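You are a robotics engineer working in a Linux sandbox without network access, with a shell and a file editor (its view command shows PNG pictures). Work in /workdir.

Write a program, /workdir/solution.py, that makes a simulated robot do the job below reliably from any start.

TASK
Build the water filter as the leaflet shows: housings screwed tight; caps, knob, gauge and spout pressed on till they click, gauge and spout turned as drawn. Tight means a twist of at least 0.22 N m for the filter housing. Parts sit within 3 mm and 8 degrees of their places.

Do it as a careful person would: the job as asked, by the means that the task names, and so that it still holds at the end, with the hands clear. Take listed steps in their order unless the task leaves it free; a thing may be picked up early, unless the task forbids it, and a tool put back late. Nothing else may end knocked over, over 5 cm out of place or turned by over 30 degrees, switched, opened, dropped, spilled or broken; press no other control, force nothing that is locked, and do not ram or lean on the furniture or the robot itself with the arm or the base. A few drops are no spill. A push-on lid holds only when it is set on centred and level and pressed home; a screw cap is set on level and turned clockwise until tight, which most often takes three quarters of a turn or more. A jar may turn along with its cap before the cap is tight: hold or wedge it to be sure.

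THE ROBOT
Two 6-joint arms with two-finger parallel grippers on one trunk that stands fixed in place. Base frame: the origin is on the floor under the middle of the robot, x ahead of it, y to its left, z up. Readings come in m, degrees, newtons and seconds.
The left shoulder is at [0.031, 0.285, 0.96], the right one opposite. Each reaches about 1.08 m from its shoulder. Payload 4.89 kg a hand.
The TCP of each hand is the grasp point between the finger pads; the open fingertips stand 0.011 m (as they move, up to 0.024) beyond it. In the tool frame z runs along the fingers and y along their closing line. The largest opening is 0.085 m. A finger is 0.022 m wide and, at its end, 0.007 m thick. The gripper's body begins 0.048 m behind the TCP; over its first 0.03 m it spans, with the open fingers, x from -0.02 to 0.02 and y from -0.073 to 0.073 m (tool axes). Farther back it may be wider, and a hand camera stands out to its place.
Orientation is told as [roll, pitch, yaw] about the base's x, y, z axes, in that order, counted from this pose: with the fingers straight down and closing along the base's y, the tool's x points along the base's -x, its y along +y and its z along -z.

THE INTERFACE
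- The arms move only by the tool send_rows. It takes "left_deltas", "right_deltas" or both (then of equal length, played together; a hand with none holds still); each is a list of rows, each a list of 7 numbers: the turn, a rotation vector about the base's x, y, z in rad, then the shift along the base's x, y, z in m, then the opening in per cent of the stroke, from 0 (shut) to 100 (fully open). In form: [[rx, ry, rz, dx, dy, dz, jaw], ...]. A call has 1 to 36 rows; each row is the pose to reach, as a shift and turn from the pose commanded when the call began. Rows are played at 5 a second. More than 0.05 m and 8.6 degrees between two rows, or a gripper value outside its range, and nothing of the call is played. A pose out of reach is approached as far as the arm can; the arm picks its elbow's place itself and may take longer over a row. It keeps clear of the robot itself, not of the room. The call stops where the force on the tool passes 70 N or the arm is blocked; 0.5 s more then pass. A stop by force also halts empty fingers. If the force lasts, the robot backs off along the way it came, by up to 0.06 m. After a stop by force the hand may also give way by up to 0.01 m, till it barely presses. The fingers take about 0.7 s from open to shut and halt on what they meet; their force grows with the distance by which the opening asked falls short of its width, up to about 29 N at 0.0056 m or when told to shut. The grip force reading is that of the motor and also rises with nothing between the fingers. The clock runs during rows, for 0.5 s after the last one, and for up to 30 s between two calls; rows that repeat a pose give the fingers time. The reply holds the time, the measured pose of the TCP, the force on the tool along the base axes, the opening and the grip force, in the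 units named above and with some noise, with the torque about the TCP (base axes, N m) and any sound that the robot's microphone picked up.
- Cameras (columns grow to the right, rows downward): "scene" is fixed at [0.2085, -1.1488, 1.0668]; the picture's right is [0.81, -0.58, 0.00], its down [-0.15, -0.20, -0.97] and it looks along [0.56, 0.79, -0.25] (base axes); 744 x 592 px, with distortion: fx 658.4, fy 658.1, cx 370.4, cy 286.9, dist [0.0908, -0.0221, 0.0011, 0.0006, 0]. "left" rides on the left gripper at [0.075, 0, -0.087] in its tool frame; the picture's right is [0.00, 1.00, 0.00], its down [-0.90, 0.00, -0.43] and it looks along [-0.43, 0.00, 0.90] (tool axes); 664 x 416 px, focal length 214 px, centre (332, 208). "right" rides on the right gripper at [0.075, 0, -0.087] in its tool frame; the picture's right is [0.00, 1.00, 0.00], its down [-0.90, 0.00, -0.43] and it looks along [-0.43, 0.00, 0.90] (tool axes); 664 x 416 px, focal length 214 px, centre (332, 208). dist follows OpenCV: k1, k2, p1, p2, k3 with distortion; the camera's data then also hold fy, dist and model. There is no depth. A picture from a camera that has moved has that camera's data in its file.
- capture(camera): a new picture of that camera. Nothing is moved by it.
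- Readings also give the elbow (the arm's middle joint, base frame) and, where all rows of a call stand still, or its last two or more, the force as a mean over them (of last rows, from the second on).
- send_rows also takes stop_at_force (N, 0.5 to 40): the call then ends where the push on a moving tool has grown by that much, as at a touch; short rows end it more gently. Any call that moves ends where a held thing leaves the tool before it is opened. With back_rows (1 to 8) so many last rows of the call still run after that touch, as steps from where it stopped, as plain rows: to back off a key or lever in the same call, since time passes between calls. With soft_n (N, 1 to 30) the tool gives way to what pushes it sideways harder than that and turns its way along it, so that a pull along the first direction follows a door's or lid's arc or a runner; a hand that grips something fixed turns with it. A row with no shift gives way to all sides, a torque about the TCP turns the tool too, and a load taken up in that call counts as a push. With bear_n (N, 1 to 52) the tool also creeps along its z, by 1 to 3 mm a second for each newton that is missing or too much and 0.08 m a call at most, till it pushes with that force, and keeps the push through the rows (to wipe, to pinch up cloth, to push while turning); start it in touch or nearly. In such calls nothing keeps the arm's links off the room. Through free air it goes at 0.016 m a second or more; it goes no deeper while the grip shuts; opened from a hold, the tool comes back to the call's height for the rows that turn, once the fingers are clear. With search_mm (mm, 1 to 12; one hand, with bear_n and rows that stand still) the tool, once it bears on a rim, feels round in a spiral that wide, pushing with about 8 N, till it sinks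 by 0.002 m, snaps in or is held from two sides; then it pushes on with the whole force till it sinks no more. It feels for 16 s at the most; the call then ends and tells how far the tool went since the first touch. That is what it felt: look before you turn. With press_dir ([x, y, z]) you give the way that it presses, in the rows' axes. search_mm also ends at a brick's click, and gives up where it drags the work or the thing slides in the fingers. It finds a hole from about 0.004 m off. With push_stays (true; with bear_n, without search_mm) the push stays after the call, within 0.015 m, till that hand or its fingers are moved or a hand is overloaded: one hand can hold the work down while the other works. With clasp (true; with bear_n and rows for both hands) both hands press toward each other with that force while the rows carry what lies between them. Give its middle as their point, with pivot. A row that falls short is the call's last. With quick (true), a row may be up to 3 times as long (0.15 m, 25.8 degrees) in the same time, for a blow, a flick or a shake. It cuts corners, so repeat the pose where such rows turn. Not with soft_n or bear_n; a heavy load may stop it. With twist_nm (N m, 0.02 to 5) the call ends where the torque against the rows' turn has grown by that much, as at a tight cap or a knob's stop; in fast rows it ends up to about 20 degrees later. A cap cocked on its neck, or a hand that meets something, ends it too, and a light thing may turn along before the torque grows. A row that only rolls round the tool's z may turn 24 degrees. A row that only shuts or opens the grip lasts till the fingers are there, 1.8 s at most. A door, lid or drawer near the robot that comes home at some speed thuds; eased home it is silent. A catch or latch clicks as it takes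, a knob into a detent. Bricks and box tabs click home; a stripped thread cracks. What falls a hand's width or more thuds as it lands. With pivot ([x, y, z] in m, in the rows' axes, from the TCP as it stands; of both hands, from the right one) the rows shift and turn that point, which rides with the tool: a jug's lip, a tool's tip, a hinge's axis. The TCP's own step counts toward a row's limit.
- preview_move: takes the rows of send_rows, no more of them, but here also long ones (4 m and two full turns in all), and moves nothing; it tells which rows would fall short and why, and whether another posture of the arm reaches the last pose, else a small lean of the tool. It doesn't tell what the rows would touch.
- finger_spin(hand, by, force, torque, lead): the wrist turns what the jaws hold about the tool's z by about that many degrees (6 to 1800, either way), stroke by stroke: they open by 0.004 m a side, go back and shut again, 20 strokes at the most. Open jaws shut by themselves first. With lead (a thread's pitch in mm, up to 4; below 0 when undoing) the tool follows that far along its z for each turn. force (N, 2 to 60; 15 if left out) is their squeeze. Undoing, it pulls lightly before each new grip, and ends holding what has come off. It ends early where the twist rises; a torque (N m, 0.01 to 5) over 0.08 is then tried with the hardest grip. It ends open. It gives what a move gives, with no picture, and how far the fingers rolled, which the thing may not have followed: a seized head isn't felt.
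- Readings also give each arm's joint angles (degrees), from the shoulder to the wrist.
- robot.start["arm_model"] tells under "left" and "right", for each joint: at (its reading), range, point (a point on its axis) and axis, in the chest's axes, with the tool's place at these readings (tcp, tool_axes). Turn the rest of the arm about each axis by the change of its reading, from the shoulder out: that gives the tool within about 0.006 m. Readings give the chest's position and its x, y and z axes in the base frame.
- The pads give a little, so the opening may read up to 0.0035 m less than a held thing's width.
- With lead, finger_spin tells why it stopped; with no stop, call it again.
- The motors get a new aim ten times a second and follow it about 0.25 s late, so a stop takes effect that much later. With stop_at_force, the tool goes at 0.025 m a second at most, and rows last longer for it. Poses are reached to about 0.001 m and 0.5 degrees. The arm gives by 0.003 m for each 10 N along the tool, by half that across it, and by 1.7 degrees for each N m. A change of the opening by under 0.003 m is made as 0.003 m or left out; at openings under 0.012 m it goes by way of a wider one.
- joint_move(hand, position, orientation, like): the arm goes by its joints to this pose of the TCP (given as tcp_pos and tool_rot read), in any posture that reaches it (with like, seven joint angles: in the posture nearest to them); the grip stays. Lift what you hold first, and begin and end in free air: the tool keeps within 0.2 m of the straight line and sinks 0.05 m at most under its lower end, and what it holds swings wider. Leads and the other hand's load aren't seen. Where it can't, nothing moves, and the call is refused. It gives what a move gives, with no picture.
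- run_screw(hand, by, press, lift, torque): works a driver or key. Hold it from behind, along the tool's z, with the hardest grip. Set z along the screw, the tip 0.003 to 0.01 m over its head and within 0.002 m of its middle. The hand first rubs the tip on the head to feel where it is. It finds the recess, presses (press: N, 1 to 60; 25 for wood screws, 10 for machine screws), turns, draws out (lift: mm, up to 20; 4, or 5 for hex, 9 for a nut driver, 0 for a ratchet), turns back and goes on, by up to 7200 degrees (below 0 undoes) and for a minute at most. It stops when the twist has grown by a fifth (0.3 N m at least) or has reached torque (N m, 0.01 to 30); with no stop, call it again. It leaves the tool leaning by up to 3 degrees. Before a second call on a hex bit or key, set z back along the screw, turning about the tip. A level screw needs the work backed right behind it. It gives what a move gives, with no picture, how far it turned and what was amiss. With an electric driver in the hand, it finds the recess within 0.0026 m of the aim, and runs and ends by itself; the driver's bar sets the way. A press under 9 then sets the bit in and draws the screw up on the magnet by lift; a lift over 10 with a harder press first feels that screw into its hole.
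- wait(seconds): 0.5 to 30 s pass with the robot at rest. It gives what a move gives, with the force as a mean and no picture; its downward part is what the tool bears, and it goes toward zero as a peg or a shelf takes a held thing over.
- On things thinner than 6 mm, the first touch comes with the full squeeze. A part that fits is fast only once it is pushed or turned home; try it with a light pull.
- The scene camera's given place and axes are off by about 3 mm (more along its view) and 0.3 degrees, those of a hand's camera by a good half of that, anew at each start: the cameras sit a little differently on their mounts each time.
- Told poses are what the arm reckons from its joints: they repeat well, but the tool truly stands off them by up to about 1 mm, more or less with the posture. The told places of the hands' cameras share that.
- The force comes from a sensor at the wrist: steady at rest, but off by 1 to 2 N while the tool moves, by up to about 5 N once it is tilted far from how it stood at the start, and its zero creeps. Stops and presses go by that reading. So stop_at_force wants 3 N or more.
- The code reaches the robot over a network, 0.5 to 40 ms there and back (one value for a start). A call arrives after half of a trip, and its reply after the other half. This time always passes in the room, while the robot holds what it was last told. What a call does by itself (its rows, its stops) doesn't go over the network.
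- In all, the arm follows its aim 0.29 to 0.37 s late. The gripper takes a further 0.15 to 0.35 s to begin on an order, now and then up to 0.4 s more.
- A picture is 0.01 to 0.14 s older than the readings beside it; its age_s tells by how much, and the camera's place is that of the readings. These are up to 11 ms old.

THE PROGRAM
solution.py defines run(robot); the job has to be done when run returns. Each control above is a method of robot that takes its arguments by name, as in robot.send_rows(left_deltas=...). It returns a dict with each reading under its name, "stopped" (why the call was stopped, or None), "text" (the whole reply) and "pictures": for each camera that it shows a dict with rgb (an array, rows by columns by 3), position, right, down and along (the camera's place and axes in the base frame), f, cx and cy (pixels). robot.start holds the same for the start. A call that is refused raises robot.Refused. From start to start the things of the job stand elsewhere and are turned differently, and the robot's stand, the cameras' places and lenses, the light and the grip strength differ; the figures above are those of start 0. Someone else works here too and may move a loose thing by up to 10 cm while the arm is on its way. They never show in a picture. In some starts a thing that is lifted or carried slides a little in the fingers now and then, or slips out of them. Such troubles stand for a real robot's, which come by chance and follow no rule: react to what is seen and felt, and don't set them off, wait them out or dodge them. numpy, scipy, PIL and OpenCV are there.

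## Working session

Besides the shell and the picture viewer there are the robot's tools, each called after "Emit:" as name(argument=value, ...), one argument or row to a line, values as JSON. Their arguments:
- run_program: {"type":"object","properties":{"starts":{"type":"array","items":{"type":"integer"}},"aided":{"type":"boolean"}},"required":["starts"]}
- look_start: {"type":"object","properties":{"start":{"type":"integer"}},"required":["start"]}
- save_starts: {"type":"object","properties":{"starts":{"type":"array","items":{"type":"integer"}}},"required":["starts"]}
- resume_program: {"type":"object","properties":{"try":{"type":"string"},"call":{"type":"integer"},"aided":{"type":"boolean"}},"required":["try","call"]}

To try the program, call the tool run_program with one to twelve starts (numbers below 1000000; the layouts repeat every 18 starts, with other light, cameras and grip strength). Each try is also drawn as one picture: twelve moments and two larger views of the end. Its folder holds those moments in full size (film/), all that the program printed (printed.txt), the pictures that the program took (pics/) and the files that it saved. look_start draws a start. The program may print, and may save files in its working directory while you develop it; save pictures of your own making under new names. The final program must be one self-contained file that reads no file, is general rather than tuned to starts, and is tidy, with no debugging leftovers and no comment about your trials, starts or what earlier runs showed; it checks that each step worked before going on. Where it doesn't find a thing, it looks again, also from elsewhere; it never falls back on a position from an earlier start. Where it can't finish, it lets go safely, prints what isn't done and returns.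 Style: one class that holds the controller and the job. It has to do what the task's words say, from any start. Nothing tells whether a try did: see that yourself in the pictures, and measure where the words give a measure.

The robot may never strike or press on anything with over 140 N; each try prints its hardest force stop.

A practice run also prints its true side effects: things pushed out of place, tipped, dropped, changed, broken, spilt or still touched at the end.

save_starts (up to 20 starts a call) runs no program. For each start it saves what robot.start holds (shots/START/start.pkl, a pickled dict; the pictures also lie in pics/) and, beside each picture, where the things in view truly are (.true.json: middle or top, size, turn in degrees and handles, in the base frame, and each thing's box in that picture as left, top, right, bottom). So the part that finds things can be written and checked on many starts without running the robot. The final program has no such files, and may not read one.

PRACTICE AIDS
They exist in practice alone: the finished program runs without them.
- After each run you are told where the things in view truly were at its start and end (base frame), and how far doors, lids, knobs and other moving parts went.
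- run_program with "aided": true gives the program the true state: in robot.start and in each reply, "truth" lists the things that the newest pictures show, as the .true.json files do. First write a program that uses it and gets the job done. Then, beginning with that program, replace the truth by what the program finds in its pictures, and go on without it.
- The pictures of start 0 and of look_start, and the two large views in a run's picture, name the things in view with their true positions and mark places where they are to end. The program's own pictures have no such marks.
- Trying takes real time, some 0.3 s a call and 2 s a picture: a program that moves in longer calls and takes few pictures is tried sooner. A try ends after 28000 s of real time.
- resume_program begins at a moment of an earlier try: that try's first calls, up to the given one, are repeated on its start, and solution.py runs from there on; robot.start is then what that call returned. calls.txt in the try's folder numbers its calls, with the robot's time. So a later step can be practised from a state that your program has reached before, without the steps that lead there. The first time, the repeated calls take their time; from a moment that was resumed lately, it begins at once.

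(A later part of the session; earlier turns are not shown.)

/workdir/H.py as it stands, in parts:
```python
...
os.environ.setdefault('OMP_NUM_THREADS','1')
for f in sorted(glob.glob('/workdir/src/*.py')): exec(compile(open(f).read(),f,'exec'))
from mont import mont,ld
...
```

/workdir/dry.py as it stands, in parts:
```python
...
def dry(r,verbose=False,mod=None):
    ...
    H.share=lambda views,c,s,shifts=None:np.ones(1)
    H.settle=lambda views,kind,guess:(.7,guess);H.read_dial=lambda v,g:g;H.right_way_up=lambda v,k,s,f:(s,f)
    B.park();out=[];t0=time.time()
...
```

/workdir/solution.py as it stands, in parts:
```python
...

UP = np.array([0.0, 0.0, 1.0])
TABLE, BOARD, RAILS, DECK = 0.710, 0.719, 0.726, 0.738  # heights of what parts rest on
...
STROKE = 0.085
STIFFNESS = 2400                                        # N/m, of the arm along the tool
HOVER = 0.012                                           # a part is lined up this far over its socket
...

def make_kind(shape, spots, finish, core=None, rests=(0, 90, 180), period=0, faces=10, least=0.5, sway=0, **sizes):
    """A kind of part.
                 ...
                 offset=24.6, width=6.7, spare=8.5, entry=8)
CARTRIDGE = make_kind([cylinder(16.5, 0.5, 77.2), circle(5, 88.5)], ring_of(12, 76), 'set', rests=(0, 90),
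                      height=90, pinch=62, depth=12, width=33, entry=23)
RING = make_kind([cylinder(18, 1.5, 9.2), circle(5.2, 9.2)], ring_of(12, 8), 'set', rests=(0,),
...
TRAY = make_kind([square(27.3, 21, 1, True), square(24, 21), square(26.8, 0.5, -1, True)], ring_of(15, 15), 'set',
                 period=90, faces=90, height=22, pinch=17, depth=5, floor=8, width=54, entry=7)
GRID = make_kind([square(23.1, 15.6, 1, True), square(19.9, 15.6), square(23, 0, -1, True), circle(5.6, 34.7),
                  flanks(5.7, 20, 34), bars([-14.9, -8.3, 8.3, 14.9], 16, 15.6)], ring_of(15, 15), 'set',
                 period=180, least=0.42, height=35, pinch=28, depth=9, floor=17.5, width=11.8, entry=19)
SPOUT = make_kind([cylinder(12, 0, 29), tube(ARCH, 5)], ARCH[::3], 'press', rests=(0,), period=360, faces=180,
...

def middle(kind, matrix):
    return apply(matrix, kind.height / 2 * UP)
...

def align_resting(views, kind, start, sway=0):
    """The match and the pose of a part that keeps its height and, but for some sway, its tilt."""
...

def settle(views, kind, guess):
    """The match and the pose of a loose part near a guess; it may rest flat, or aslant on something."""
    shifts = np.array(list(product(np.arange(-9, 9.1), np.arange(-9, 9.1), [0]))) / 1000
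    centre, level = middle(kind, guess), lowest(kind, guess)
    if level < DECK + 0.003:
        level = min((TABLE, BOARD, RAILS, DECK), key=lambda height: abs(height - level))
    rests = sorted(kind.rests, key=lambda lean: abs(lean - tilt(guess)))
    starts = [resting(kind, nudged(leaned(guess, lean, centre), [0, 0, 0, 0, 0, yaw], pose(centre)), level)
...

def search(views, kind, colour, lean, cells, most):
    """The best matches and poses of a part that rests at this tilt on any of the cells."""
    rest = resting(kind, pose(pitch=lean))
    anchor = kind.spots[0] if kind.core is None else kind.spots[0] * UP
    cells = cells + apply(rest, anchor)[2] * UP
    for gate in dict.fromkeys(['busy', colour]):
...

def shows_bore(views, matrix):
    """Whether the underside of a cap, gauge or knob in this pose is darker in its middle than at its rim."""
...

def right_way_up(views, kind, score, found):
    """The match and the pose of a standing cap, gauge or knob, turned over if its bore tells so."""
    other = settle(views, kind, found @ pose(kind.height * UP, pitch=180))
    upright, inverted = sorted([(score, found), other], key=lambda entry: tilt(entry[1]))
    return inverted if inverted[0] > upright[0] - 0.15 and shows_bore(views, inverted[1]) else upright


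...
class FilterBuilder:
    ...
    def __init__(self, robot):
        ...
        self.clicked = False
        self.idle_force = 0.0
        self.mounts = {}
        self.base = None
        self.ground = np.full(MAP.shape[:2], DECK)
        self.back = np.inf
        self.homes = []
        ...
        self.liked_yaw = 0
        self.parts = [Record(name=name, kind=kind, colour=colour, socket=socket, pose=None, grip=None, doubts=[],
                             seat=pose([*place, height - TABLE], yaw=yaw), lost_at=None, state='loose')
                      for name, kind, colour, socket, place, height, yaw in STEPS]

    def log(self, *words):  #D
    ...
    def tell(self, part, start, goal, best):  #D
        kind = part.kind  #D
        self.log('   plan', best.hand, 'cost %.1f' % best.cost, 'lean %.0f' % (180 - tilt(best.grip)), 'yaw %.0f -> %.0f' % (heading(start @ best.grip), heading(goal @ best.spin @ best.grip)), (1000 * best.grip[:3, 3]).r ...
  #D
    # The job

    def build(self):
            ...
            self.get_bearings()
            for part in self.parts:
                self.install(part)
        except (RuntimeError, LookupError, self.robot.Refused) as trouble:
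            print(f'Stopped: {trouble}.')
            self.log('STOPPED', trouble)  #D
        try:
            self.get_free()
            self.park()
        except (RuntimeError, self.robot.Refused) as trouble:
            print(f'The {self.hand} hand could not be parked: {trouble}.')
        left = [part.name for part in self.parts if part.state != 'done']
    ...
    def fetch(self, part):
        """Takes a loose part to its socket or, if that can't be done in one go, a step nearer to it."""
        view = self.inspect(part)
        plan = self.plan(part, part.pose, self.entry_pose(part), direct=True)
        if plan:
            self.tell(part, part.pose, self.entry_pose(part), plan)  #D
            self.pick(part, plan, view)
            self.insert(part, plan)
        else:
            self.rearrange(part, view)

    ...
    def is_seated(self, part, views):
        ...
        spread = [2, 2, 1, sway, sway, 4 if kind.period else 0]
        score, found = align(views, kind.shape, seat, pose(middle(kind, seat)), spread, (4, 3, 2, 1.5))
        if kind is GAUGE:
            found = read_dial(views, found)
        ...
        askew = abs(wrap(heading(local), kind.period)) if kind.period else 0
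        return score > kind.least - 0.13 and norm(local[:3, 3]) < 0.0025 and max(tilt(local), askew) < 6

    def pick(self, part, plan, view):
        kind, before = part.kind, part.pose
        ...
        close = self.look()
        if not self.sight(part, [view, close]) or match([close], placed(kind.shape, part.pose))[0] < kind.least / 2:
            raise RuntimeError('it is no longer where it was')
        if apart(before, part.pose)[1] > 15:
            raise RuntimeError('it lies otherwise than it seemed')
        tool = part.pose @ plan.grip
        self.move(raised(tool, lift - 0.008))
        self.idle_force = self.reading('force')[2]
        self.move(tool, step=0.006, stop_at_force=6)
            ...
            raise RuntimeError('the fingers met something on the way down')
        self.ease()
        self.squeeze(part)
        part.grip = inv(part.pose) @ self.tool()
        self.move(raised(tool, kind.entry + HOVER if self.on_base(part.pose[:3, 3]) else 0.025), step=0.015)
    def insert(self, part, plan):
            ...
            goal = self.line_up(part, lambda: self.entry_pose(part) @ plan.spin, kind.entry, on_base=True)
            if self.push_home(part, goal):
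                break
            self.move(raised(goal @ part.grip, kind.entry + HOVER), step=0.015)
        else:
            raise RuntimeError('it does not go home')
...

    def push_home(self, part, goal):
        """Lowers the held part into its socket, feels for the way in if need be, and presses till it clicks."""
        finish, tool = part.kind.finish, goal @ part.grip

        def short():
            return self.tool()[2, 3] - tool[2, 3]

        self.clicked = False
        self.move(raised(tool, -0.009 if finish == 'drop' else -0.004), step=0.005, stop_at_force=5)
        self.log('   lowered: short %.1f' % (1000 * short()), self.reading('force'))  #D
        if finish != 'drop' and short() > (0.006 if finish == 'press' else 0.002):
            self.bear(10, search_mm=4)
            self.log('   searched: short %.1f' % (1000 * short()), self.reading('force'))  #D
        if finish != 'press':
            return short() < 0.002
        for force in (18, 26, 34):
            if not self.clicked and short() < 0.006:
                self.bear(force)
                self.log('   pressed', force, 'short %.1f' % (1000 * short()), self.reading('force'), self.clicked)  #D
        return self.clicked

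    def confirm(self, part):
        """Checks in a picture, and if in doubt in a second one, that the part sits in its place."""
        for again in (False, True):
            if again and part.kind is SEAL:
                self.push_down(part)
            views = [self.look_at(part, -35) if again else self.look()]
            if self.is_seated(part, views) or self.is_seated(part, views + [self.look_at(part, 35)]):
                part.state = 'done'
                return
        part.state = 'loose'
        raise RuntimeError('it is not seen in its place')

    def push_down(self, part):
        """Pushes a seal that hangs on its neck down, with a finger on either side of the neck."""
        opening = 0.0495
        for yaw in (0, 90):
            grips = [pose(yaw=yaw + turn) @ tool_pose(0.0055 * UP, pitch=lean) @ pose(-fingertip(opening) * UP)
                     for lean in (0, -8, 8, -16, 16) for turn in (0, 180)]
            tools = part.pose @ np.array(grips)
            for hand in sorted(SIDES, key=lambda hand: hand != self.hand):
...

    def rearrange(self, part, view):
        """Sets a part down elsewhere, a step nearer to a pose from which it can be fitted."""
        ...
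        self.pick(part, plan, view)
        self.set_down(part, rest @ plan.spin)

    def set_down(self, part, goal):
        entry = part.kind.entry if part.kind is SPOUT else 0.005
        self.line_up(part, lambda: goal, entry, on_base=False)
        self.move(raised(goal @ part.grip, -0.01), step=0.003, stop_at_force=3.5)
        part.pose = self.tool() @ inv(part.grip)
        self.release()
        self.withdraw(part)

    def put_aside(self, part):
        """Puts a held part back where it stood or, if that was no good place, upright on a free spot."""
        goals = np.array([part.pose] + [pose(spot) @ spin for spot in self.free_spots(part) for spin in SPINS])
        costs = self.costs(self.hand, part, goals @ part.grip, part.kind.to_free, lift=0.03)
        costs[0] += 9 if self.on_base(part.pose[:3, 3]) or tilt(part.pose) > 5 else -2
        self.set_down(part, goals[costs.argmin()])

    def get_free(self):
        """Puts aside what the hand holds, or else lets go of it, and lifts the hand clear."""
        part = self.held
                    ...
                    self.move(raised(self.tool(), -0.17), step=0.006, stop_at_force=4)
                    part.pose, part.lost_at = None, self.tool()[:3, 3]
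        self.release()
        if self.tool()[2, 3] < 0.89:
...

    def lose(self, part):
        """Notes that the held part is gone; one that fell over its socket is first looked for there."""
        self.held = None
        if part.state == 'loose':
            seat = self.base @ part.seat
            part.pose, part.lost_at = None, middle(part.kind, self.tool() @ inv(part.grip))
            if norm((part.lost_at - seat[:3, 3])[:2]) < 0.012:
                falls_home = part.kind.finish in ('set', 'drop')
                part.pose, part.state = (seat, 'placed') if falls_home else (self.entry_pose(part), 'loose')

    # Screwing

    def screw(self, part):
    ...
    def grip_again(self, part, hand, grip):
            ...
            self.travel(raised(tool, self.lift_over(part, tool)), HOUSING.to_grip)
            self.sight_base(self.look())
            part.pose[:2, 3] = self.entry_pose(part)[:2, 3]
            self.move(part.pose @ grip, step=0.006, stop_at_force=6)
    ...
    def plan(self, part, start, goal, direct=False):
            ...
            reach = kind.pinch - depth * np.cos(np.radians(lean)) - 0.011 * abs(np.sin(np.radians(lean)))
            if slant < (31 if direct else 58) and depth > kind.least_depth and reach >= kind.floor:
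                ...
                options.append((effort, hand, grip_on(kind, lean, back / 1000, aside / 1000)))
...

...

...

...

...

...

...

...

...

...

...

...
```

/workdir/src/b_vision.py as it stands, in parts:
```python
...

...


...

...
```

View /workdir/m.png

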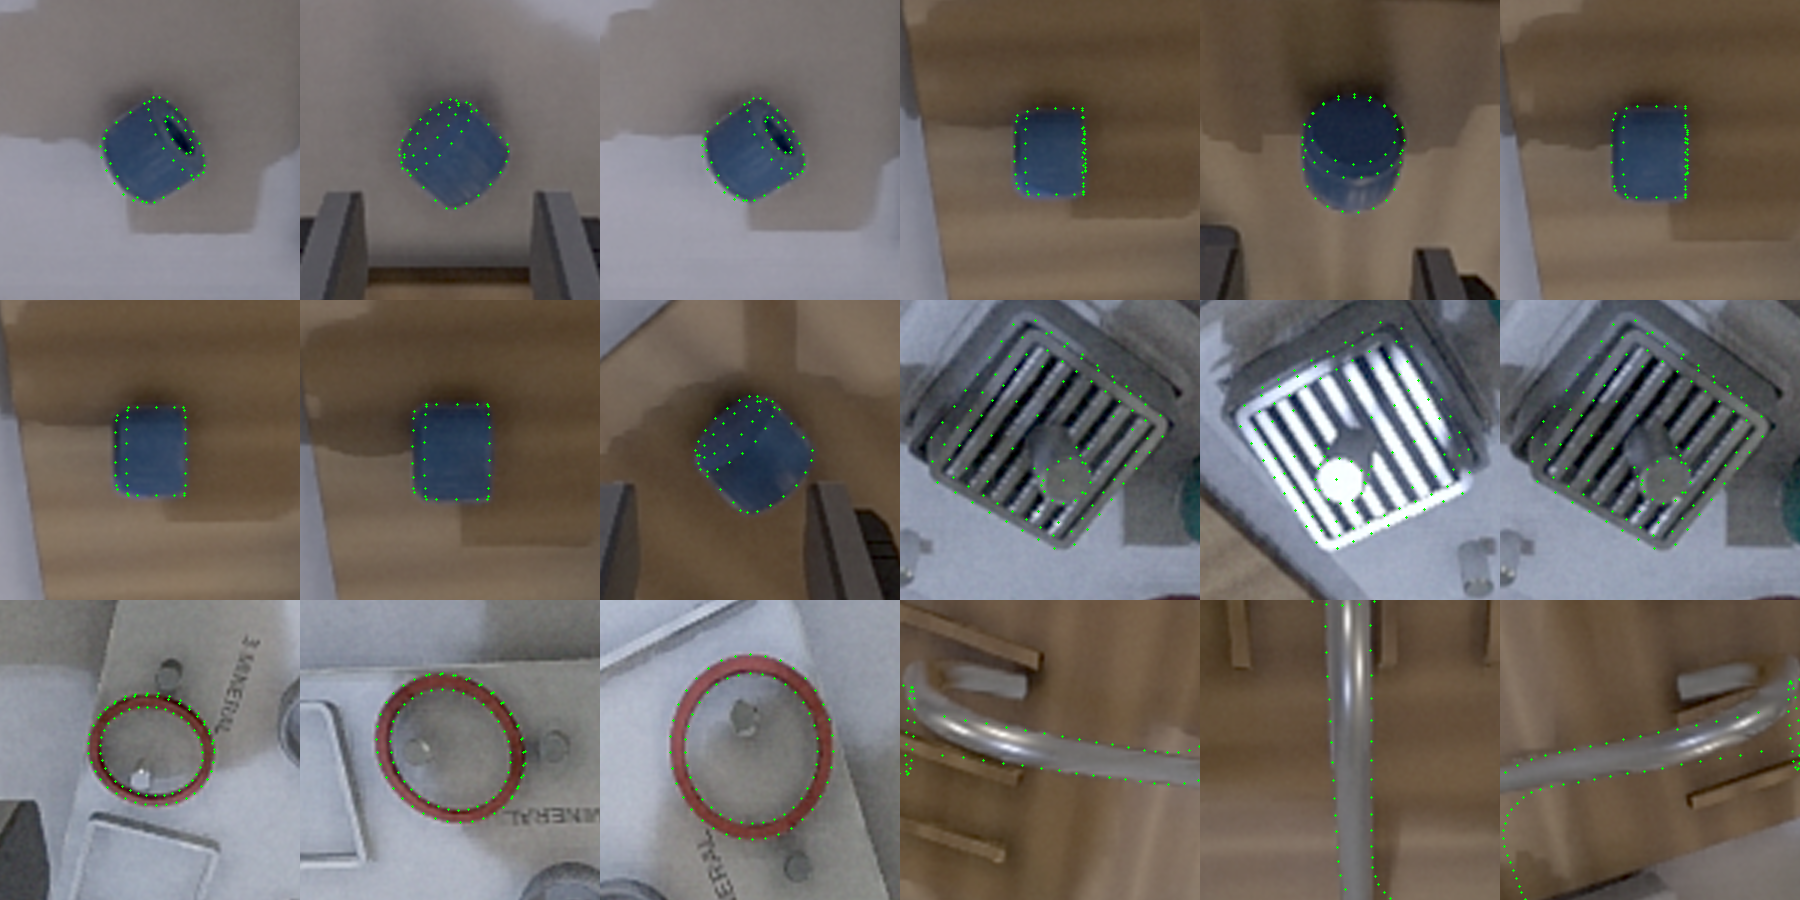

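```bash
cd /workdir && python3 - <<'E'
from ed import *
# ---------- head
sub('a',"STIFFNESS = 2400                                        # N/m, of the arm along the tool",
        "LEVELS = (TABLE, BOARD, RAILS, DECK)\nSTIFFNESS = np.array([5000, 5000, 2400])                # N/m, of an arm whose tool points down")
func('a','make_kind','''
def make_kind(shape, spots, finish, rests=(0, 90, 180), spins=(0, 0, 0, 0), period=0, sides=range(0, 360, 10),
              least=0.5, sway=0, core=None, **sizes):
    """A kind of part.

    spots: where its colour shows; finish: how it is fitted; rests and spins: the tilts at which it can lie, and
    how it is then turned about its own axis; period: the turn after which it looks the same (0 if round);
    sides: from where it can be gripped; least: the match that counts as seen; sway: how far it may lean where
    it stands; core: what of it looks the same at all yaws. Of the sizes, pinch and offset tell where it is
    gripped, depth how far the fingertips go past there, floor how low on the part they may go and graze how
    near to the ground, entry how far the part sinks into its socket, and spare and slack how much wider than
    the part the fingers open to grip it and to let it go.
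    """
    usual = {'offset': 0, 'least_depth': -3.1, 'floor': 0, 'graze': 1.2, 'spare': 12, 'slack': 7}
    sizes = {name: size / 1000 for name, size in {**usual, **sizes}.items()}
    shape = np.vstack(shape)
    hull = np.vstack([hull_of(shape), 0 * UP, sizes['height'] * UP])
    return Record(shape=shape, hull=hull, spots=spots / 1000, finish=finish, rests=list(zip(rests, spins)),
                  period=period, sides=np.array(sides) // 10, least=least, sway=sway, core=core, **sizes,
                  to_grip=sizes['width'] + sizes['spare'], to_free=sizes['width'] + sizes['slack'])
''')
sub('a',"period=90, faces=90, height","period=90, sides=(0, 90, 180, 270), height")
sub('a',"""                 period=180, least=0.42, height=35, pinch=28, depth=9, floor=17.5, width=11.8, entry=19)""",
"""                 rests=(0, 90, 90, 132), spins=(0, 0, 90, 0), period=180, least=0.42,
                 height=35, pinch=28, depth=9, floor=17.5, width=11.8, entry=19)""")
sub('a',"""                  rests=(0, 90, -90), period=360, faces=180, least=0.42, sway=3,
                  height=135, pinch=92, depth=12, width=10.9, entry=17)""",
"""                  rests=(0, 90, 90, 63), spins=(0, 0, 180, -90), period=360, sides=(90, 270), least=0.42, sway=3,
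                  core=np.vstack([cylinder(12, 0, 29.5), flanks(5.4, 35, 100)]),
                  height=135, pinch=92, depth=12, width=10.9, entry=17)
FLAT_SPOUT = Record(**{**vars(SPOUT), 'sides': np.array([0, 18]), 'pinch': 0.06, 'depth': 0.006})""")
sub('a',"""CARTRIDGE = make_kind([cylinder(16.5, 0.5, 77.2), circle(5, 88.5)], ring_of(12, 76), 'set', rests=(0, 90),
                      height=90, pinch=62, depth=12, width=33, entry=23)""",
"""CARTRIDGE = make_kind([cylinder(16.5, 0.5, 77.2), circle(5, 88.5, 1, True), flanks(5, 78, 88)], ring_of(12, 76), 'set',
                      rests=(0, 90), height=90, pinch=62, depth=12, width=33, entry=23)""")
sub('a','''def middle(kind, matrix):''','''def lying(kind, lean, spin=0, yaw=0):
    """The pose of a part that rests at this tilt with its middle over the origin."""
    return resting(kind, pose(pitch=lean, yaw=yaw) @ pose(-kind.height / 2 * UP, yaw=spin))


def middle(kind, matrix):''')
# ---------- vision
func('b','align_resting','''
def align_resting(views, kind, start):
    """The match and the pose of a part that keeps its height and, but for its sway, its tilt."""
    turns = kind.period or 8 < tilt(start) < 172
    spread = [3, 3, 0, kind.sway, kind.sway, 5 if turns else 0]
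    return align(views, kind.shape, start, pose(middle(kind, start)), spread)
''')
sub('b','''

FITS = []  #D''','')
func('b','identify','''
def identify(views, kind, centre, level):
    """The pose of a part near this centre that lies any way, on this level or on something low."""
    coarse, shifts = [blurred(view) for view in views], lattice(15, 3, range(0, 29, 4))
    step, shape = 15 if kind.height < 0.05 else 9, kind.shape[::len(kind.shape) // 40]
    leans, spins = map(set, zip(*kind.rests))
    fits = []
    for lean in leans | set(range(0, 181 if max(leans) else 91, step)):
        count = 360 * (1 if len(kind.sides) < 36 or len(spins) > 1 else np.sin(np.radians(lean))) // step + 1
        found = []
        for yaw, spin in product(np.arange(count) * 360 / count, spins):
            start = pose([*centre[:2], level]) @ lying(kind, lean, spin, yaw)
            scores = match(coarse, placed(shape, start), shifts)
            found.append((scores.max(), pose(shifts[scores.argmax()]) @ start))
        tries, sway, bonus = (6, 2, 0.03) if lean in leans else (2, 6, 0)
        for _, start in sorted(found, key=lambda entry: -entry[0])[:tries]:
            frame = pose(middle(kind, start))
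            _, place = align(views, kind.shape, start, frame, [3, 3, 3, sway, sway, 8], (5, 4, 3, 2, 1.5))
            fits.append((crispness(views, placed(kind.shape, place)) + bonus, place))
    FITS[:] = fits  #D
    return laid_flat(views, kind, max(fits, key=lambda entry: entry[0])[1])


FITS = []  #D
def laid_flat(views, kind, place):
    """The pose, laid square onto the nearest level if the pictures allow that."""
    lean = tilt(place) if kind.sway or abs(wrap(tilt(place), 90)) > 5 else round(tilt(place) / 90) * 90
    level = min(LEVELS, key=lambda level: abs(level - 0.001 - lowest(kind, place)))
    _, flat = align_resting(views, kind, resting(kind, leaned(place, lean, middle(kind, place)), level))
    free, laid = (match(views, placed(kind.shape, matrix))[0] for matrix in (place, flat))
    return flat if abs(level - lowest(kind, place)) < 0.0035 and laid > free - 0.08 else place
''')
func('b','settle','''
def settle(views, kind, guess):
    """The match and the pose of a part that lies within a few millimetres and degrees of a guess."""
    yaws = range(-9, 10, 3) if kind.period or 8 < tilt(guess) < 172 else [0]
    starts = [nudged(guess, [0, 0, 0, 0, 0, yaw], pose(middle(kind, guess))) for yaw in yaws]
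    return align_resting(views, kind, scan(views, kind.shape, starts, lattice(9, 1)))
''')
sub('b','''def search(views, kind, colour, lean, cells, most):
    """The best matches and poses of a part that rests at this tilt on any of the cells."""
    rest = resting(kind, pose(pitch=lean))
''','''def search(views, kind, colour, cells, most, lean=0, spin=0):
    """The best matches and poses of a part that rests at this tilt on any of the cells."""
    rest = lying(kind, lean, spin)
''')
sub('b',"    anchor = kind.spots[0] if kind.core is None else kind.spots[0] * UP\n","    anchor = kind.spots[0]\n")
func('b','shows_bore','''
def bore_seen(views, matrix):
    """From -1 to 1: whether the views that face the underside of a cap, gauge or knob show a dark bore in it."""
    total = 0.0
    for view in views:
        ray = matrix[:3, 3] - view.place
        inner, outer = (np.median(tints_at([view], apply(matrix, ring_of(radius, 0, 16) / 1000))[:, 2])
                        for radius in (3, 7))
        total += max(ray @ matrix[:3, 2] / norm(ray) - 0.25, 0) * np.clip((outer - inner - 0.25) / 0.1, -1, 1)
    return np.clip(2 * total, -1, 1)
''')
func('b','right_way_up','''
def right_way_up(views, kind, score, found):
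    """The match and the pose of a cap, gauge or knob, turned over if its bore tells so."""
    other = settle(views, kind, found @ pose(kind.height * UP, pitch=180))
    return max((score, found), other, key=lambda entry: entry[0] + 0.15 * bore_seen(views, entry[1]))
''')
# ---------- class
sub('c',"        self.ground = np.full(MAP.shape[:2], DECK)\n","        self.ground = self.tops = np.full(MAP.shape[:2], DECK)\n")
sub('c',"        self.idle_force = 0.0\n        self.mounts","        self.idle_force = np.zeros(3)\n        self.mounts")
sub('c','''        self.parts = [Record(name=name, kind=kind, colour=colour, socket=socket, pose=None, grip=None, doubts=[],
                             seat=pose([*place, height - TABLE], yaw=yaw), lost_at=None, state='loose')
                      for name, kind, colour, socket, place, height, yaw in STEPS]
''','''        self.parts = [Record(name=name, kind=kind, colour=colour, socket=socket, state='loose',
                             seat=pose([*place, height - TABLE], yaw=yaw), pose=None, grip=None, home=None,
                             left_at=None, range=0.0, leads=[], doubts=[])
                      for name, kind, colour, socket, place, height, yaw in STEPS]
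        self.rng = np.random.default_rng(int(1e4 * abs(np.sum(self.reply.get('left_tcp_pos', 0)))) + TEST.get('seed', 0))  #D
        self.drops = {p.name for p in self.parts if self.rng.random() < TEST.get('drop', 0)}  #D
        self.offsets = {p.name for p in self.parts if any(w in p.name for w in TEST.get('offset', []))}  #D
''')
sub('c','''            for part in self.parts:
                self.install(part)
''','''            for part in self.parts:
                if TEST:  #D
                    if any(w in part.name for w in TEST.get('only', [''])) and not any(o.state != 'done' and norm((o.seat - part.seat)[:2, 3]) < .001 for o in self.parts[:self.parts.index(part)]):  #D
                        try: self.install(part)  #D
                        except (RuntimeError, LookupError) as trouble: self.log('SKIPPED', part.name, trouble); part.state = 'skipped'; self.get_free()  #D
                    continue  #D
                self.install(part)
''')
sub('a',"UP = np.array([0.0, 0.0, 1.0])","TEST = {}  #D\nUP = np.array([0.0, 0.0, 1.0])")
sub('c','''                self.get_free()
        raise RuntimeError(f'the {part.name} could not be fitted')''','''                self.get_free()
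                self.check_base()
        raise RuntimeError(f'the {part.name} could not be fitted')''')
sub('c',"        view = self.inspect(part)\n","        views = self.inspect(part)\n")
sub('c',"self.pick(part, plan, view)","self.pick(part, plan, views)",2)
sub('c',"self.rearrange(part, view)","self.rearrange(part, views)")
sub('c',"def rearrange(self, part, view):","def rearrange(self, part, views):")
sub('c',"def pick(self, part, plan, view):","def pick(self, part, plan, views):")
sub('c',"not self.sight(part, [view, close])","not self.sight(part, views + [close])")
sub('c',"""        if apart(before, part.pose)[1] > 15:
            raise RuntimeError('it lies otherwise than it seemed')
""","""        if apart(before, part.pose)[1] > 15:
            raise RuntimeError('it lies otherwise than it seemed')
        if part.home is None:
            part.home = part.pose[:3, 3]
""")
sub('c',"self.idle_force = self.reading('force')[2]","self.idle_force = self.reading('force')",0)
sub('c',"""        score, found = align(views, kind.shape, seat, pose(middle(kind, seat)), spread, (4, 3, 2, 1.5))
""","""        turned = [seat @ pose(yaw=yaw) for yaw in (range(-16, 17, 2) if kind.period else [0])]
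        start = scan(views, kind.shape, turned, lattice(0, 1))
        score, found = align(views, kind.shape, start, pose(middle(kind, seat)), spread, (4, 3, 2, 1.5))
""")
sub('c',"""        return score > kind.least - 0.13 and norm(local[:3, 3]) < 0.0025 and max(tilt(local), askew) < 6""",
"""        self.log('      seat', (1000 * local[:3, 3]).round(1), 'askew %.1f' % askew)  #D
        return score > kind.least - 0.13 and norm(local[:3, 3]) < 0.0025 and max(tilt(local), askew) < 5.5""")
sub('c',"""                break
            self.move(raised(goal @ part.grip, kind.entry + HOVER), step=0.015)""","""                break
            self.ease()
            self.move(raised(goal @ part.grip, kind.entry + HOVER), step=0.015)""")
func('c','push_home','''
    def push_home(self, part, goal):
        """Lowers the held part into its socket, feels for the way in if need be, and presses till it clicks."""
        kind, tool = part.kind, goal @ part.grip
        if part.name in self.offsets:  #D
            self.offsets.remove(part.name); a = self.rng.uniform(0, 7); tool = pose([.0014 * np.cos(a), .0014 * np.sin(a), 0]) @ tool; self.move(raised(tool, kind.entry + HOVER)); self.log('   OFFSET', a)  #D

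        def short():
            return self.tool()[2, 3] - tool[2, 3]

        self.clicked = False
        low = raised(tool, -0.009 if kind.finish == 'drop' else -0.004)
        self.move(low, step=0.002 if kind is GRID else 0.005, stop_at_force=4 if kind is GRID else 5)
        self.log('   lowered: short %.1f' % (1000 * short()), self.reading('force'))  #D
        if kind.finish != 'drop' and short() > (0.006 if kind.finish == 'press' else 0.0025):
            self.feel(kind)
            self.log('   searched: short %.1f' % (1000 * short()), self.reading('force'))  #D
        if kind.finish != 'press':
            return short() < 0.003
        if kind.period and short() < 0.006:
            self.turn_true(part, goal)
        for force in (18, 26, 34):
            if not self.clicked and -0.004 < short() < 0.006:
                self.bear(force)
                self.log('   pressed', force, 'short %.1f' % (1000 * short()), self.reading('force'), self.clicked)  #D
        if kind.period and self.clicked:
            self.turn_true(part, goal)
        return self.clicked

    def feel(self, kind):
        """Feels for the way into a socket; the grid, which would swing in the fingers, is wiggled in lightly."""
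        if kind is GRID:
            centre, steps = pose(self.tool()[:3, 3]), np.arange(36)
            radii = 1.8 * np.sin(np.pi * (steps / 35) ** 2) ** 0.5
            wiggle = zip(radii * np.cos(steps / 1.6), radii * np.sin(steps / 1.6), 1.3 * radii * np.sin(steps / 1.1))
            self.play([nudged(self.tool(), [x, y, 0, 0, 0, yaw], centre) for x, y, yaw in wiggle],
                      bear_n=3, press_dir=[0, 0, -1])
            self.log('   wiggled', self.reading('tcp_pos'), self.reading('force'))  #D
            self.bear(4)
        else:
            self.bear(10, search_mm=4)
        self.log('   felt', self.reading('tcp_pos'), self.reading('force'))  #D
        self.ease()

    def turn_true(self, part, goal):
        """Turns a gauge or spout on its post to the way it is drawn, in case it has rolled in the fingers."""
        self.ease()
        self.sight_held(self.look())
        now = self.tool() @ inv(part.grip)
        askew = heading(inv(now) @ goal)
        self.log('   askew %.1f' % askew)  #D
        if 2 < abs(askew) < 30:
            self.move(now @ pose(yaw=askew) @ part.grip, twist_nm=0.3)
''')
sub('c',"""            views = [self.look_at(part, -35) if again else self.look()]
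""","""            views = [self.look_at(part, -35) if again else self.look()]
            self.sight_base(views)
""")
sub('c',"""        part.state = 'loose'
        raise RuntimeError('it is not seen in its place')""","""        part.state = 'loose'
        self.leave(part, part.pose)
        raise RuntimeError('it is not seen in its place')""")
func('c','rearrange','''
    def rearrange(self, part, views):
        """Sets a part down elsewhere, a step nearer to a pose from which it can be fitted."""
        kind, seat, spots = part.kind, self.entry_pose(part), self.free_spots(part)
        choices = []
        for lean, spin in (rest for rest in kind.rests if rest[0] < tilt(part.pose) + 45 and not choices):
            stands = self.stands(part, spots)
            lies = [pose(spot) @ lying(kind, lean, spin, yaw) for spot in spots for yaw in (90, -90, 50, -50, 130, -130)]
            for rest in lies if lean else stands:
                plan = self.plan(part, part.pose, rest)
                if plan and lean < 180:
                    stand = min(stands, key=lambda stand: apart(stand, rest)[0])
                    then = self.plan(part, rest, stand if lean else seat, direct=not lean)
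                    if then:
                        choices.append((plan.cost + then.cost + 3 * apart(rest, part.pose)[0], plan, rest))
        if not choices:
            raise RuntimeError('there is no way to grip it')
        _, plan, rest = min(choices, key=lambda choice: choice[0])
        self.log('   rearrange', round(tilt(rest)), rest[:3, 3].round(3), round(heading(rest)), len(choices))  #D
        self.tell(part, part.pose, rest, plan)  #D
        self.pick(part, plan, views)
        self.set_down(part, rest @ plan.spin)

    def stands(self, part, spots):
        """Poses in which a part can stand for a while: on the spots or, for the spout, on its peg."""
        if part.kind is SPOUT and part.home is not None:
            return [pose(part.home, yaw=yaw) for yaw in range(0, 360, 30)]
        return [pose(spot, yaw=heading(self.entry_pose(part))) for spot in spots]
''')
func('c','set_down','''
    def set_down(self, part, goal):
        on_peg = part.kind is SPOUT and tilt(goal) < 10
        self.line_up(part, lambda: goal, part.kind.entry if on_peg else 0.005, on_base=False)
        self.move(raised(goal @ part.grip, -0.01), step=0.003, stop_at_force=3.5)
        if on_peg and (self.tool() - goal @ part.grip)[2, 3] > 0.005:
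            self.feel(SPOUT)
        self.leave(part, self.tool() @ inv(part.grip))
        self.release()
        self.withdraw(part)

    def leave(self, part, place):
        """Notes where a part is left; from now on it is looked at from several sides before it is gripped."""
        part.pose, part.left_at, part.range, part.leads = place, middle(part.kind, place), 0.0, []
''')
func('c','put_aside','''
    def put_aside(self, part):
        """Puts a held part back where it stood or, if that was no good place, upright on a free spot."""
        stands = self.stands(part, self.free_spots(part))
        goals = np.array([part.pose] + [stand @ spin for stand in stands for spin in SPINS])
        costs = self.costs(self.hand, part, goals @ part.grip, part.kind.to_free, lift=0.03)
        costs[0] += 9 if self.on_base(part.pose[:3, 3]) or tilt(part.pose) > 5 else -2
        self.set_down(part, goals[costs.argmin()])
''')
sub('c',"""                    part.pose, part.lost_at = None, self.tool()[:3, 3]
""","""                    self.leave(part, self.tool() @ inv(part.grip))
""")
func('c','lose','''
    def lose(self, part):
        """Notes that the held part is gone; one that fell over its socket is first looked for there."""
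        self.held = None
        if part.state == 'loose':
            seat = self.base @ part.seat
            self.leave(part, self.tool() @ inv(part.grip))
            if norm((part.left_at - seat[:3, 3])[:2]) > 0.012:
                part.pose = None
            elif part.kind.finish in ('set', 'drop'):
                part.pose, part.state = seat, 'placed'
''')
sub('c',"""            self.sight_base(self.look())
""","""            self.sight_base([self.look()])
""")
sub('c',"""        kind = part.kind
        options = []
        for hand, lean, back, aside in product(SIDES, range(-180, 180, 5), (0, 2, 4, 6, 8), (0, 5, -5)):
            slant = max(abs(abs(lean) - tilt(matrix)) for matrix in (start, goal))
""","""        kind = FLAT_SPOUT if part.kind is SPOUT and abs(start[2, 0]) > 0.7 else part.kind
        options = []
        for hand, lean, back, aside in product(SIDES, range(-180, 180, 5), (0, 2, 4, 6, 8), (0, 5, -5)):
            slant = max(abs(abs(lean) - tilt(matrix)) for matrix in (start, goal))
""")
sub('c',"if slant < (31 if direct else 58) and depth > kind.least_depth and reach >= kind.floor:",
        "if slant < 58 and (abs(lean) < 31 or not direct) and depth > kind.least_depth and reach >= kind.floor:")
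sub('c',"""        sides = np.arange(0, 36, kind.faces // 10)
        alike = np.arange(0, 36, kind.period // 10 or 1)
""","""        sides, alike = kind.sides, np.arange(0, 36, kind.period // 10 or 1)
""")
func('c','look_at','''
    def look_at(self, part, yaw):
        points = apply(part.pose, part.kind.hull)
        place = np.array([*points.mean(0)[:2], max(points[:, 2].max(), BOARD + part.kind.height) + 0.05])
        if abs(place[1] - self.base[1, 3]) > 0.19:
            self.use('left' if place[1] > self.base[1, 3] else 'right')
        for lift in np.arange(0, 0.2, 0.015):
            tool = self.within_reach(tool_pose(place + lift * UP, pitch=-10, yaw=yaw) @ pose([0.01, 0, 0]))
            if min(self.gap(hand_boxes(STROKE), tool[None]), self.headroom(hand_boxes(STROKE), tool[None])) > 0.02:
                break
        self.travel(tool, STROKE)
        return self.look()
''')
sub('c',"search(views, NECK, 'grey', 0, cells, 10)","search(views, NECK, 'grey', cells, 10)")
sub('c',"""        self.ground = np.where(self.on_base(cells), DECK, np.where(boards, BOARD, TABLE))
""","""        self.tops = np.where(boards, BOARD, TABLE)
        self.shift_base(self.base)

    def shift_base(self, base):
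        """Takes a new pose for the base, and with it for its deck and the parts on it."""
        for part in self.parts:
            if part.state != 'loose':
                if part.pose is not None:  #D
                 pass  #D
                else: continue  #D
                part.pose = base @ inv(self.base) @ part.pose
        self.base = base
        self.ground = np.where(self.on_base(np.dstack([MAP, self.tops])), DECK, self.tops)
""")
sub('c',"""                found = self.search_for(part, views, len(alike))
                for other, (score, place) in zip(alike, sorted(found, key=lambda entry: -entry[1][1, 3])):
                    other.pose = place
                    self.note('found ' + other.name, other, score, place)  #D
""","""                found = self.search_for(alike, views)
                for other, place in zip(alike, sorted(found[:len(alike)], key=lambda place: -place[1, 3])):
                    other.pose, other.leads = place, found[len(alike):][:2]
                    self.note('found ' + other.name, other, match(views, placed(other.kind.shape, place))[0], place)  #D
""")
func('c','search_for','''
    def places_for(self, alike):
        """The cells on which these parts may rest, and the things (middle and radius) that they are not."""
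        kind, colour = alike[0].kind, alike[0].colour
        plain = colour in ('white', 'black', 'grey', 'busy')
        known = [(middle(other.kind, other.pose), other.kind.width / 2 + other.kind.offset) for other in self.parts
                 if other.pose is not None and (plain or other.colour == colour)]
        known += [((self.base @ other.seat)[:3, 3], 0.008) for other in self.parts if plain and other.socket is not None]
        behind = apply(inv(self.base), np.dstack([MAP, self.ground]))[..., 1]
        free = MAP[..., 0] < self.back if self.homes else behind < 0.15
        if all(part.left_at is not None for part in alike):
            free &= np.any([norm(MAP - part.left_at[:2], axis=2) < part.range for part in alike], axis=0)
        for at, radius in known:
            free &= norm(MAP - at[:2], axis=2) > radius
        cells, margin = [], int((kind.width / 2 + kind.offset) / CELL + 1)
        for level in LEVELS if kind is SEAL else (TABLE, BOARD, DECK):
            layer = np.uint8(self.ground == (BOARD if level == RAILS else level))
            flat = MAP[free & (cv2.dilate(layer, np.ones((3, 3)), iterations=margin) > 0)]
            cells.append(np.c_[flat, np.full(len(flat), level)])
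        return np.vstack(cells), known

    def search_for(self, alike, views):
        """The likely poses for missing parts of one kind, best first; each search goes farther than the last."""
        part, kind, count = alike[0], alike[0].kind, len(alike)
        fallen = [other.left_at for other in alike if other.left_at is not None]
        for other in alike:
            other.range = 2 * other.range + 0.17
        cells, known = self.places_for(alike)
        found = []
        for rest in kind.rests + [(lean, 0) for lean in range(15, 90, 15)]:
            for score, place in search(views, kind, part.colour, cells, count + 5, *rest):
                centre = middle(kind, place)
                score -= 0.15 * sum(norm(centre - spot) < 0.012 for spot in part.doubts)
                score -= 0.03 * (rest[0] > 0) + 0.05 * (rest not in kind.rests)
                found.append((score - 0.2 * min((norm(centre - spot) for spot in fallen), default=0), place))
            chosen, taken = [], list(known)
            for score, place in sorted(found, key=lambda entry: -entry[0]):
                centre, radius = middle(kind, place), kind.width / 2 + kind.offset
                if score > kind.least - 0.2 and all(norm((centre - at)[:2]) > max(radius, size) for at, size in taken):
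                    chosen.append((score, place))
                    taken.append((centre, radius))
            enough = len(chosen) >= count and chosen[count - 1][0] > kind.least
            if enough and (not fallen or rest == kind.rests[-1]):
                break
        self.log('   search', part.name, [(round(float(s), 2), (1000 * middle(kind, p)).round().tolist(), round(tilt(p))) for s, p in chosen[count - 1:count + 2]])  #D
        return [place for _, place in chosen]
''')
func('c','inspect','''
    def inspect(self, part):
        """Close pictures that show a loose part and bring its pose up to date; a missing part is searched for."""
        for yaw in (0, 50, -50, 90, -90, None):
            while part.pose is not None:
                views = [self.look_at(part, 0)]
                if part.left_at is None and tilt(part.pose) < 10 and self.sight(part, views):
                    return views
                views += [self.look_at(part, turn) for turn in (-95, 95)]
                centre = middle(part.kind, part.pose)
                level = self.ground_at(centre + ring_of(0.02, 0)).min()
                part.pose = identify(views, part.kind, centre, level)
                self.log('   identified', [(round(float(s), 2), round(tilt(p))) for s, p in sorted(FITS, key=lambda e: -e[0])[:8]])  #D
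                for n, v in enumerate(views): self.note('id%d' % n, part, match([v], placed(part.kind.shape, part.pose))[0], part.pose, v)  #D
                if self.sight(part, views):
                    return views
                part.doubts.append(centre)
                part.left_at = centre if part.left_at is None else part.left_at
                part.pose, part.leads = part.leads[0] if part.leads else None, part.leads[1:]
            if yaw is not None:
                self.find_parts(self.look_round(yaw, part.left_at))
        raise LookupError(f'the {part.name} was not found')
''')
sub('c',"""        if kind.finish == 'press' and kind is not SPOUT and abs(tilt(found) - 90) > 60:
""","""        if kind is CAP or (kind is GAUGE or kind is KNOB) and abs(tilt(found) - 90) > 60:
""")
func('c','sight_base','''
    def sight_base(self, views, reach=15):
        """Whether the views show the base within reach (mm) of its pose; if so, the pose is brought up to date."""
        if self.held:
            views = [hidden(view, [apply(self.tool() @ inv(self.held.grip), self.held.kind.hull)]) for view in views]
        shape = self.base_shape()
        shows = [sample(view.free, project(view, apply(self.base, shape[:, :3]))[None])[0] for view in views]
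        shape = shape[np.any(shows, axis=0)]
        if len(shape) < 30:
            return False
        spread, reaches = [2, 2, 0, 0, 0, 0.5], (4, 3, 2, 1.5)
        score, base = align(views, shape, self.base, self.base, spread, reaches)
        if score < 0.3:
            turned = [self.base @ pose(yaw=yaw) for yaw in np.arange(-reach, reach + 1, 4) / 4]
            start = scan([blurred(view) for view in views], shape[::3], turned, lattice(reach, 3))
            other, moved = align(views, shape, start, start, spread, reaches)
            self.log('   base scan %.2f against %.2f' % (other, score), (1000 * (moved - self.base)[:2, 3]).round(1))  #D
            if other > max(score + 0.1, 0.27):
                score, base = other, moved
        self.note('base %s' % (1000 * (base - self.base)[:2, 3]).round(1), None, score, base)  #D
        if score > 0.2:
            self.shift_base(base)
        return score > 0.2

    def check_base(self):
        """Looks whether the base has been pushed, and where to."""
        self.travel(self.within_reach(tool_pose([*self.base[:2, 3], 0.92], pitch=-10)), STROKE)
        self.sight_base([self.look()], reach=108)
''')
sub('c',"""        spread = [1.5, 0.4, 1.5, 0.5, 2, 3 if kind.period and kind.faces == 10 else 0]
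        score, found = align([view], kind.shape, guess, pinch, spread)
""","""        spread = [1.5, 0.4, 1.5, 0.5, 2, 3 if kind.period and kind is not TRAY else 0]
        if kind is SPOUT:
            guess = scan([view], kind.shape, [guess @ pose(yaw=yaw / 2) for yaw in range(-24, 25)], lattice(0, 1))
        score, found = align([view], kind.shape, guess, pinch, spread)
""")
sub('c',"""            if on_base:
                self.sight_base(view)
""","""            if on_base and not self.sight_base([view]):
                raise RuntimeError('the base is not where it was')
""")
sub('c',"""        return self.reply[f'{self.hand}_{name}']""","""        return np.array(self.reply[f'{self.hand}_{name}'])""")
sub('c',"""        self.opening = opening
        self.move(end)
""","""        self.opening = opening
        if part and part.name in self.drops and apart(now, tool)[0] > 0.04:  #D
            self.drops.remove(part.name); n = int(1.5 * max(apart(start, end)[0] / .045, between(self.hand, start, end, [0])[1] / 8) + 2); ts = np.arange(1, n + 1) / n  #D
            rows = between(self.hand, self.tool(), end, ts ** 2 * (3 - 2 * ts))[0]; k = int(self.rng.integers(1, max(n - 3, 2))); now = self.tool()  #D
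            rows = [[*Rotation.from_matrix(t[:3, :3] @ now[:3, :3].T).as_rotvec().tolist(), *(t - now)[:3, 3].tolist(), 0 if i < k else 100 * (part.kind.width + .008) / STROKE] for i, t in enumerate(rows[:k + 4])]  #D
            self.reply = self.robot.send_rows(**{f'{self.hand}_deltas': rows}); self.opening = part.kind.width + .008; self.log('   DROP', part.name, k, n, self.reading('tcp_pos'), self.reply.get('heard'))  #D
            self.lose(part); raise RuntimeError('test drop')  #D
        self.move(end)
""")
sub('c',"- part.kind.width) > 0.0045:","- part.kind.width) > 0.0025:")
func('c','ease','''
    def ease(self):
        """Gives way till the hand hardly pushes any more."""
        for _ in range(3):
            push = np.maximum(self.reading('force') - self.idle_force, [-np.inf, -np.inf, 0])
            if push[2] > 2.5 or norm(push[:2]) > 3.5:
                self.play([pose(0.9 * push / STIFFNESS) @ self.tool()] * 2)
''')
E
cat > build.py <<'E'
import glob,sys
s=''.join(open(f).read() for f in sorted(glob.glob('/workdir/src/*.py')))
if 'final' in sys.argv: s=''.join(l for l in s.splitlines(True) if not l.rstrip().endswith('#D'))
for a in sys.argv[1:]:
    if a.startswith('{'): s=s.replace('TEST = {}','TEST = '+a)
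compile(s,'solution.py','exec');open('/workdir/solution.py','w').write(s);print(len(s.splitlines()),'lines')
E
grep -n "lost_at\|\.faces\|\.rests\|shows_bore\|STIFFNESS\|sway=" src/*.py | cut -c1-170; cat t8.py | head -40; cat dry.py
```

```text
src/a_head.py:22:STIFFNESS = 2400                                        # N/m, of the arm along the tool
src/a_head.py:220:def make_kind(shape, spots, finish, core=None, rests=(0, 90, 180), period=0, faces=10, least=0.5, sway=0, **sizes):
src/a_head.py:235:                  period=period, faces=faces, least=least, sway=sway, **sizes,
src/a_head.py:266:                  rests=(0, 90, -90), period=360, faces=180, least=0.42, sway=3,
src/b_vision.py:189:def align_resting(views, kind, start, sway=0):
src/b_vision.py:218:    for lean in {*range(0, 181, step), *map(abs, kind.rests)}:
src/b_vision.py:225:        sway = 1 if lean in kind.rests else 6
src/b_vision.py:226:        for _, start in sorted(found, key=lambda entry: -entry[0])[:6 if lean in kind.rests else 2]:
src/b_vision.py:243:    rests = sorted(kind.rests, key=lambda lean: abs(lean - tilt(guess)))
src/b_vision.py:251:    other, aslant = align_resting(views, kind, scan(views, kind.shape, starts, shifts[::2]), sway=5)
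src/b_vision.py:294:def shows_bore(views, matrix):
src/b_vision.py:304:    return inverted if inverted[0] > upright[0] - 0.15 and shows_bore(views, inverted[1]) else upright
src/c_class.py:24:                             seat=pose([*place, height - TABLE], yaw=yaw), lost_at=None, state='loose')
src/c_class.py:209:        for lean in (lean for lean in kind.rests if lean < tilt(part.pose) + 45 and not choices):
src/c_class.py:249:                    part.pose, part.lost_at = None, self.tool()[:3, 3]
src/c_class.py:259:            part.pose, part.lost_at = None, middle(part.kind, self.tool() @ inv(part.grip))
src/c_class.py:260:            if norm((part.lost_at - seat[:3, 3])[:2]) < 0.012:
src/c_class.py:402:        sides = np.arange(0, 36, kind.faces // 10)
src/c_class.py:575:        kind, fallen = part.kind, part.lost_at is not None
src/c_class.py:588:        for lean in (*kind.rests, 15, 30, 45, 60, 75):
src/c_class.py:593:                found.append((score - 0.15 * doubts - 0.03 * (lean > 0) - 0.05 * (lean not in kind.rests), place))
src/c_class.py:600:            if len(chosen) >= count and chosen[count - 1][0] > kind.least and (lean == kind.rests[-1] or not fallen):
src/c_class.py:609:                self.find_parts(self.look_round(yaw, part.lost_at))
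src/c_class.py:615:                part.pose, part.lost_at = None, part.pose[:3, 3] if part.lost_at is None else part.lost_at
src/c_class.py:644:        spread = [1.5, 0.4, 1.5, 0.5, 2, 3 if kind.period and kind.faces == 10 else 0]
src/c_class.py:760:                self.play([raised(self.tool(), (push - 0.5) / STIFFNESS)] * 2)
from H import *
class Fake: start={'time':0}
def mk(r):
    B=FilterBuilder(Fake());B.truth=ld(r+'/truth.pkl');L=[];B.log=lambda *a:L.append(' '.join(map(str,a)));B.L=L
    vs=[]
    for n in ['sl%d'%k for k in range(4)]+['sr%d'%k for k in range(5)]: v=V(r,n);v.hand=n[1];vs.append(v)
    t0=time.time();B.find_base(vs);t1=time.time()
    vs=[remounted(v,M[r[9:]][v.hand]) for v in vs];B.base=align(vs,B.base_shape(),B.base,B.base,[3,3,0,0,0,2])[1]
    B.map_table(vs);B.find_parts(vs);B.t=(t1-t0,time.time()-t1)
    return B,vs
if __name__=='__main__':
  ims=[]
  for r in RUNS[int(sys.argv[1])::2]:
    B,vs=mk(r);print(r[-7:],np.round(B.t),B.L[0])
    print('   ',' | '.join(l.replace('search','').strip() for l in B.L if 'search' in l and ('hous' in l or 'grid' in l or 'spout' in l) or 'board' in l))
    for l in B.L:
        if 'found' in l and 'err' in l and abs(np.array(l.split('err [')[1].split(']')[0].split(),float)).max()>2.5: print(l)
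    pickle.dump((B.base,B.ground,[p.pose for p in B.parts]),open(r+'/found.pkl','wb'))
from H import *
class Fake:
    class Refused(Exception): pass
    def __init__(s):
        s.T={'left':tool_pose([.53,.18,1.02]),'right':tool_pose([.5,-.25,1.06])};s.w={'left':.085,'right':.085};s.t=0;s.n=0;s.turn=0;s.tq=0;s.start=s.rep()
    def rep(s,stopped=None,heard=None):
        d=dict(time=s.t,stopped=stopped,heard=heard,text='')
        for h,T in s.T.items():
            d.update({h+'_tcp_pos':T[:3,3].copy(),h+'_tool_rot':Rotation.from_matrix(T[:3,:3]*[-1,1,-1]).as_euler('xyz',degrees=True),h+'_force':[0,0,0],h+'_wrist_torque':[0,0,s.tq],h+'_gripper_width':s.w[h]})
        return d
    def send_rows(s,**k):
        h='left' if 'left_deltas' in k else 'right';R=np.array(k[h+'_deltas']);assert 1<=len(R)<=36;T0=s.T[h];prev=T0;st=None
        for r in R:
            T=T0.copy();T[:3,:3]=Rotation.from_rotvec(r[:3]).as_matrix()@T0[:3,:3];T[:3,3]+=r[3:6];d,a=apart(T,prev);assert d<.0499 and a<8.59,(d,a);prev=T;s.t+=.2
            assert reachable(h,T,.817,170),('unreach',h,T[:3,3])
            if 'twist_nm' in k:
                s.turn+=5
                if s.turn>1085: st='twist';s.turn=-1;break
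        if s.turn==-1 and len(R)==1: s.tq+=.1
        if R[0,6]>0 and s.tq>0: s.tq=0;s.turn=0
        s.T[h]=prev;s.t+=.5;s.n+=1;s.w[h]=R[-1,6]/100*.085 or s.part.kind.width
        return s.rep(st,'snap' if k.get('bear_n',0)>15 else None)
def dry(r,verbose=False,mod=None):
    F=Fake();B=FilterBuilder(F);L=[];B.log=lambda *a:L.append(' '.join(map(str,a)))
    B.base,B.ground,P=ld(r+'/found.pkl')
    for p,T in zip(B.parts,P): p.pose=T
    B.homes=[T[:2,3] for T in P]+[B.base[:2,3]];B.back=max(x for x,_ in B.homes)+.065
    import H;H.match=getattr(H,'match0',H.match);B.find_rails([V(r,'sr%d'%k,'r') for k in range(5)])
    if mod: mod(B)
    v=V(r,'cr0');B.look=lambda:v;B.truth=None;os.chdir('/workdir/tmpd')
    import H
    H.fit0=getattr(H,'fit0',H.fit);H.match0=getattr(H,'match0',H.match)
    H.fit=lambda model,spread,reaches:(model(np.zeros(len(spread))),np.zeros(len(spread)))[1]
    H.match=lambda views,shape,shifts=None:np.full(1 if shifts is None else len(shifts),.7)
    H.share=lambda views,c,s,shifts=None:np.ones(1)
    H.settle=lambda views,kind,guess:(.7,guess);H.read_dial=lambda v,g:g;H.right_way_up=lambda v,k,s,f:(s,f)
    B.park();out=[];t0=time.time()
    for p in B.parts:
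        F.part=p;L.clear()
        try: B.install(p)
        except RuntimeError as e: out.append('FAIL %s %s %s'%(p.name,e,L[-3:]));p.pose=B.base@p.seat;p.state='done';B.held=None;continue
        pl=[l for l in L if 'plan' in l or 'SETB' in l or 'rearr' in l];ns=sum('stroke' in l for l in L)
        if verbose: print(p.name,*pl,ns or '',sep=' |')
        last=pl[-1].split()
        out.append('%s%s'%(last[1][0].upper(),last[5])+('*%d'%len(pl) if len(pl)>1 else '')+('/%d'%ns if ns else '')+('!%s(%s,%s)'%(last[3],last[-2],last[-1]) if float(last[3])>3.5 else ''))
    print(r[-7:],'%.0fs %d calls cpu %.0f:'%(F.t,F.n,time.time()-t0),' '.join(out),flush=True)
if __name__=='__main__':
    for r in RUNS[int(sys.argv[1])::int(sys.argv[2])]: dry(r,len(sys.argv)>3)  File "<stdin>", line 339
    ""","""        self.tops = np.where(boards, BOARD, TABLE)
        ^^^^^^^^^^^^^^^^^^^^^^^^^^^^^^^^^^^^^^^^^^^^^^^^^^^^^
SyntaxError: invalid syntax. Perhaps you forgot a comma?
```

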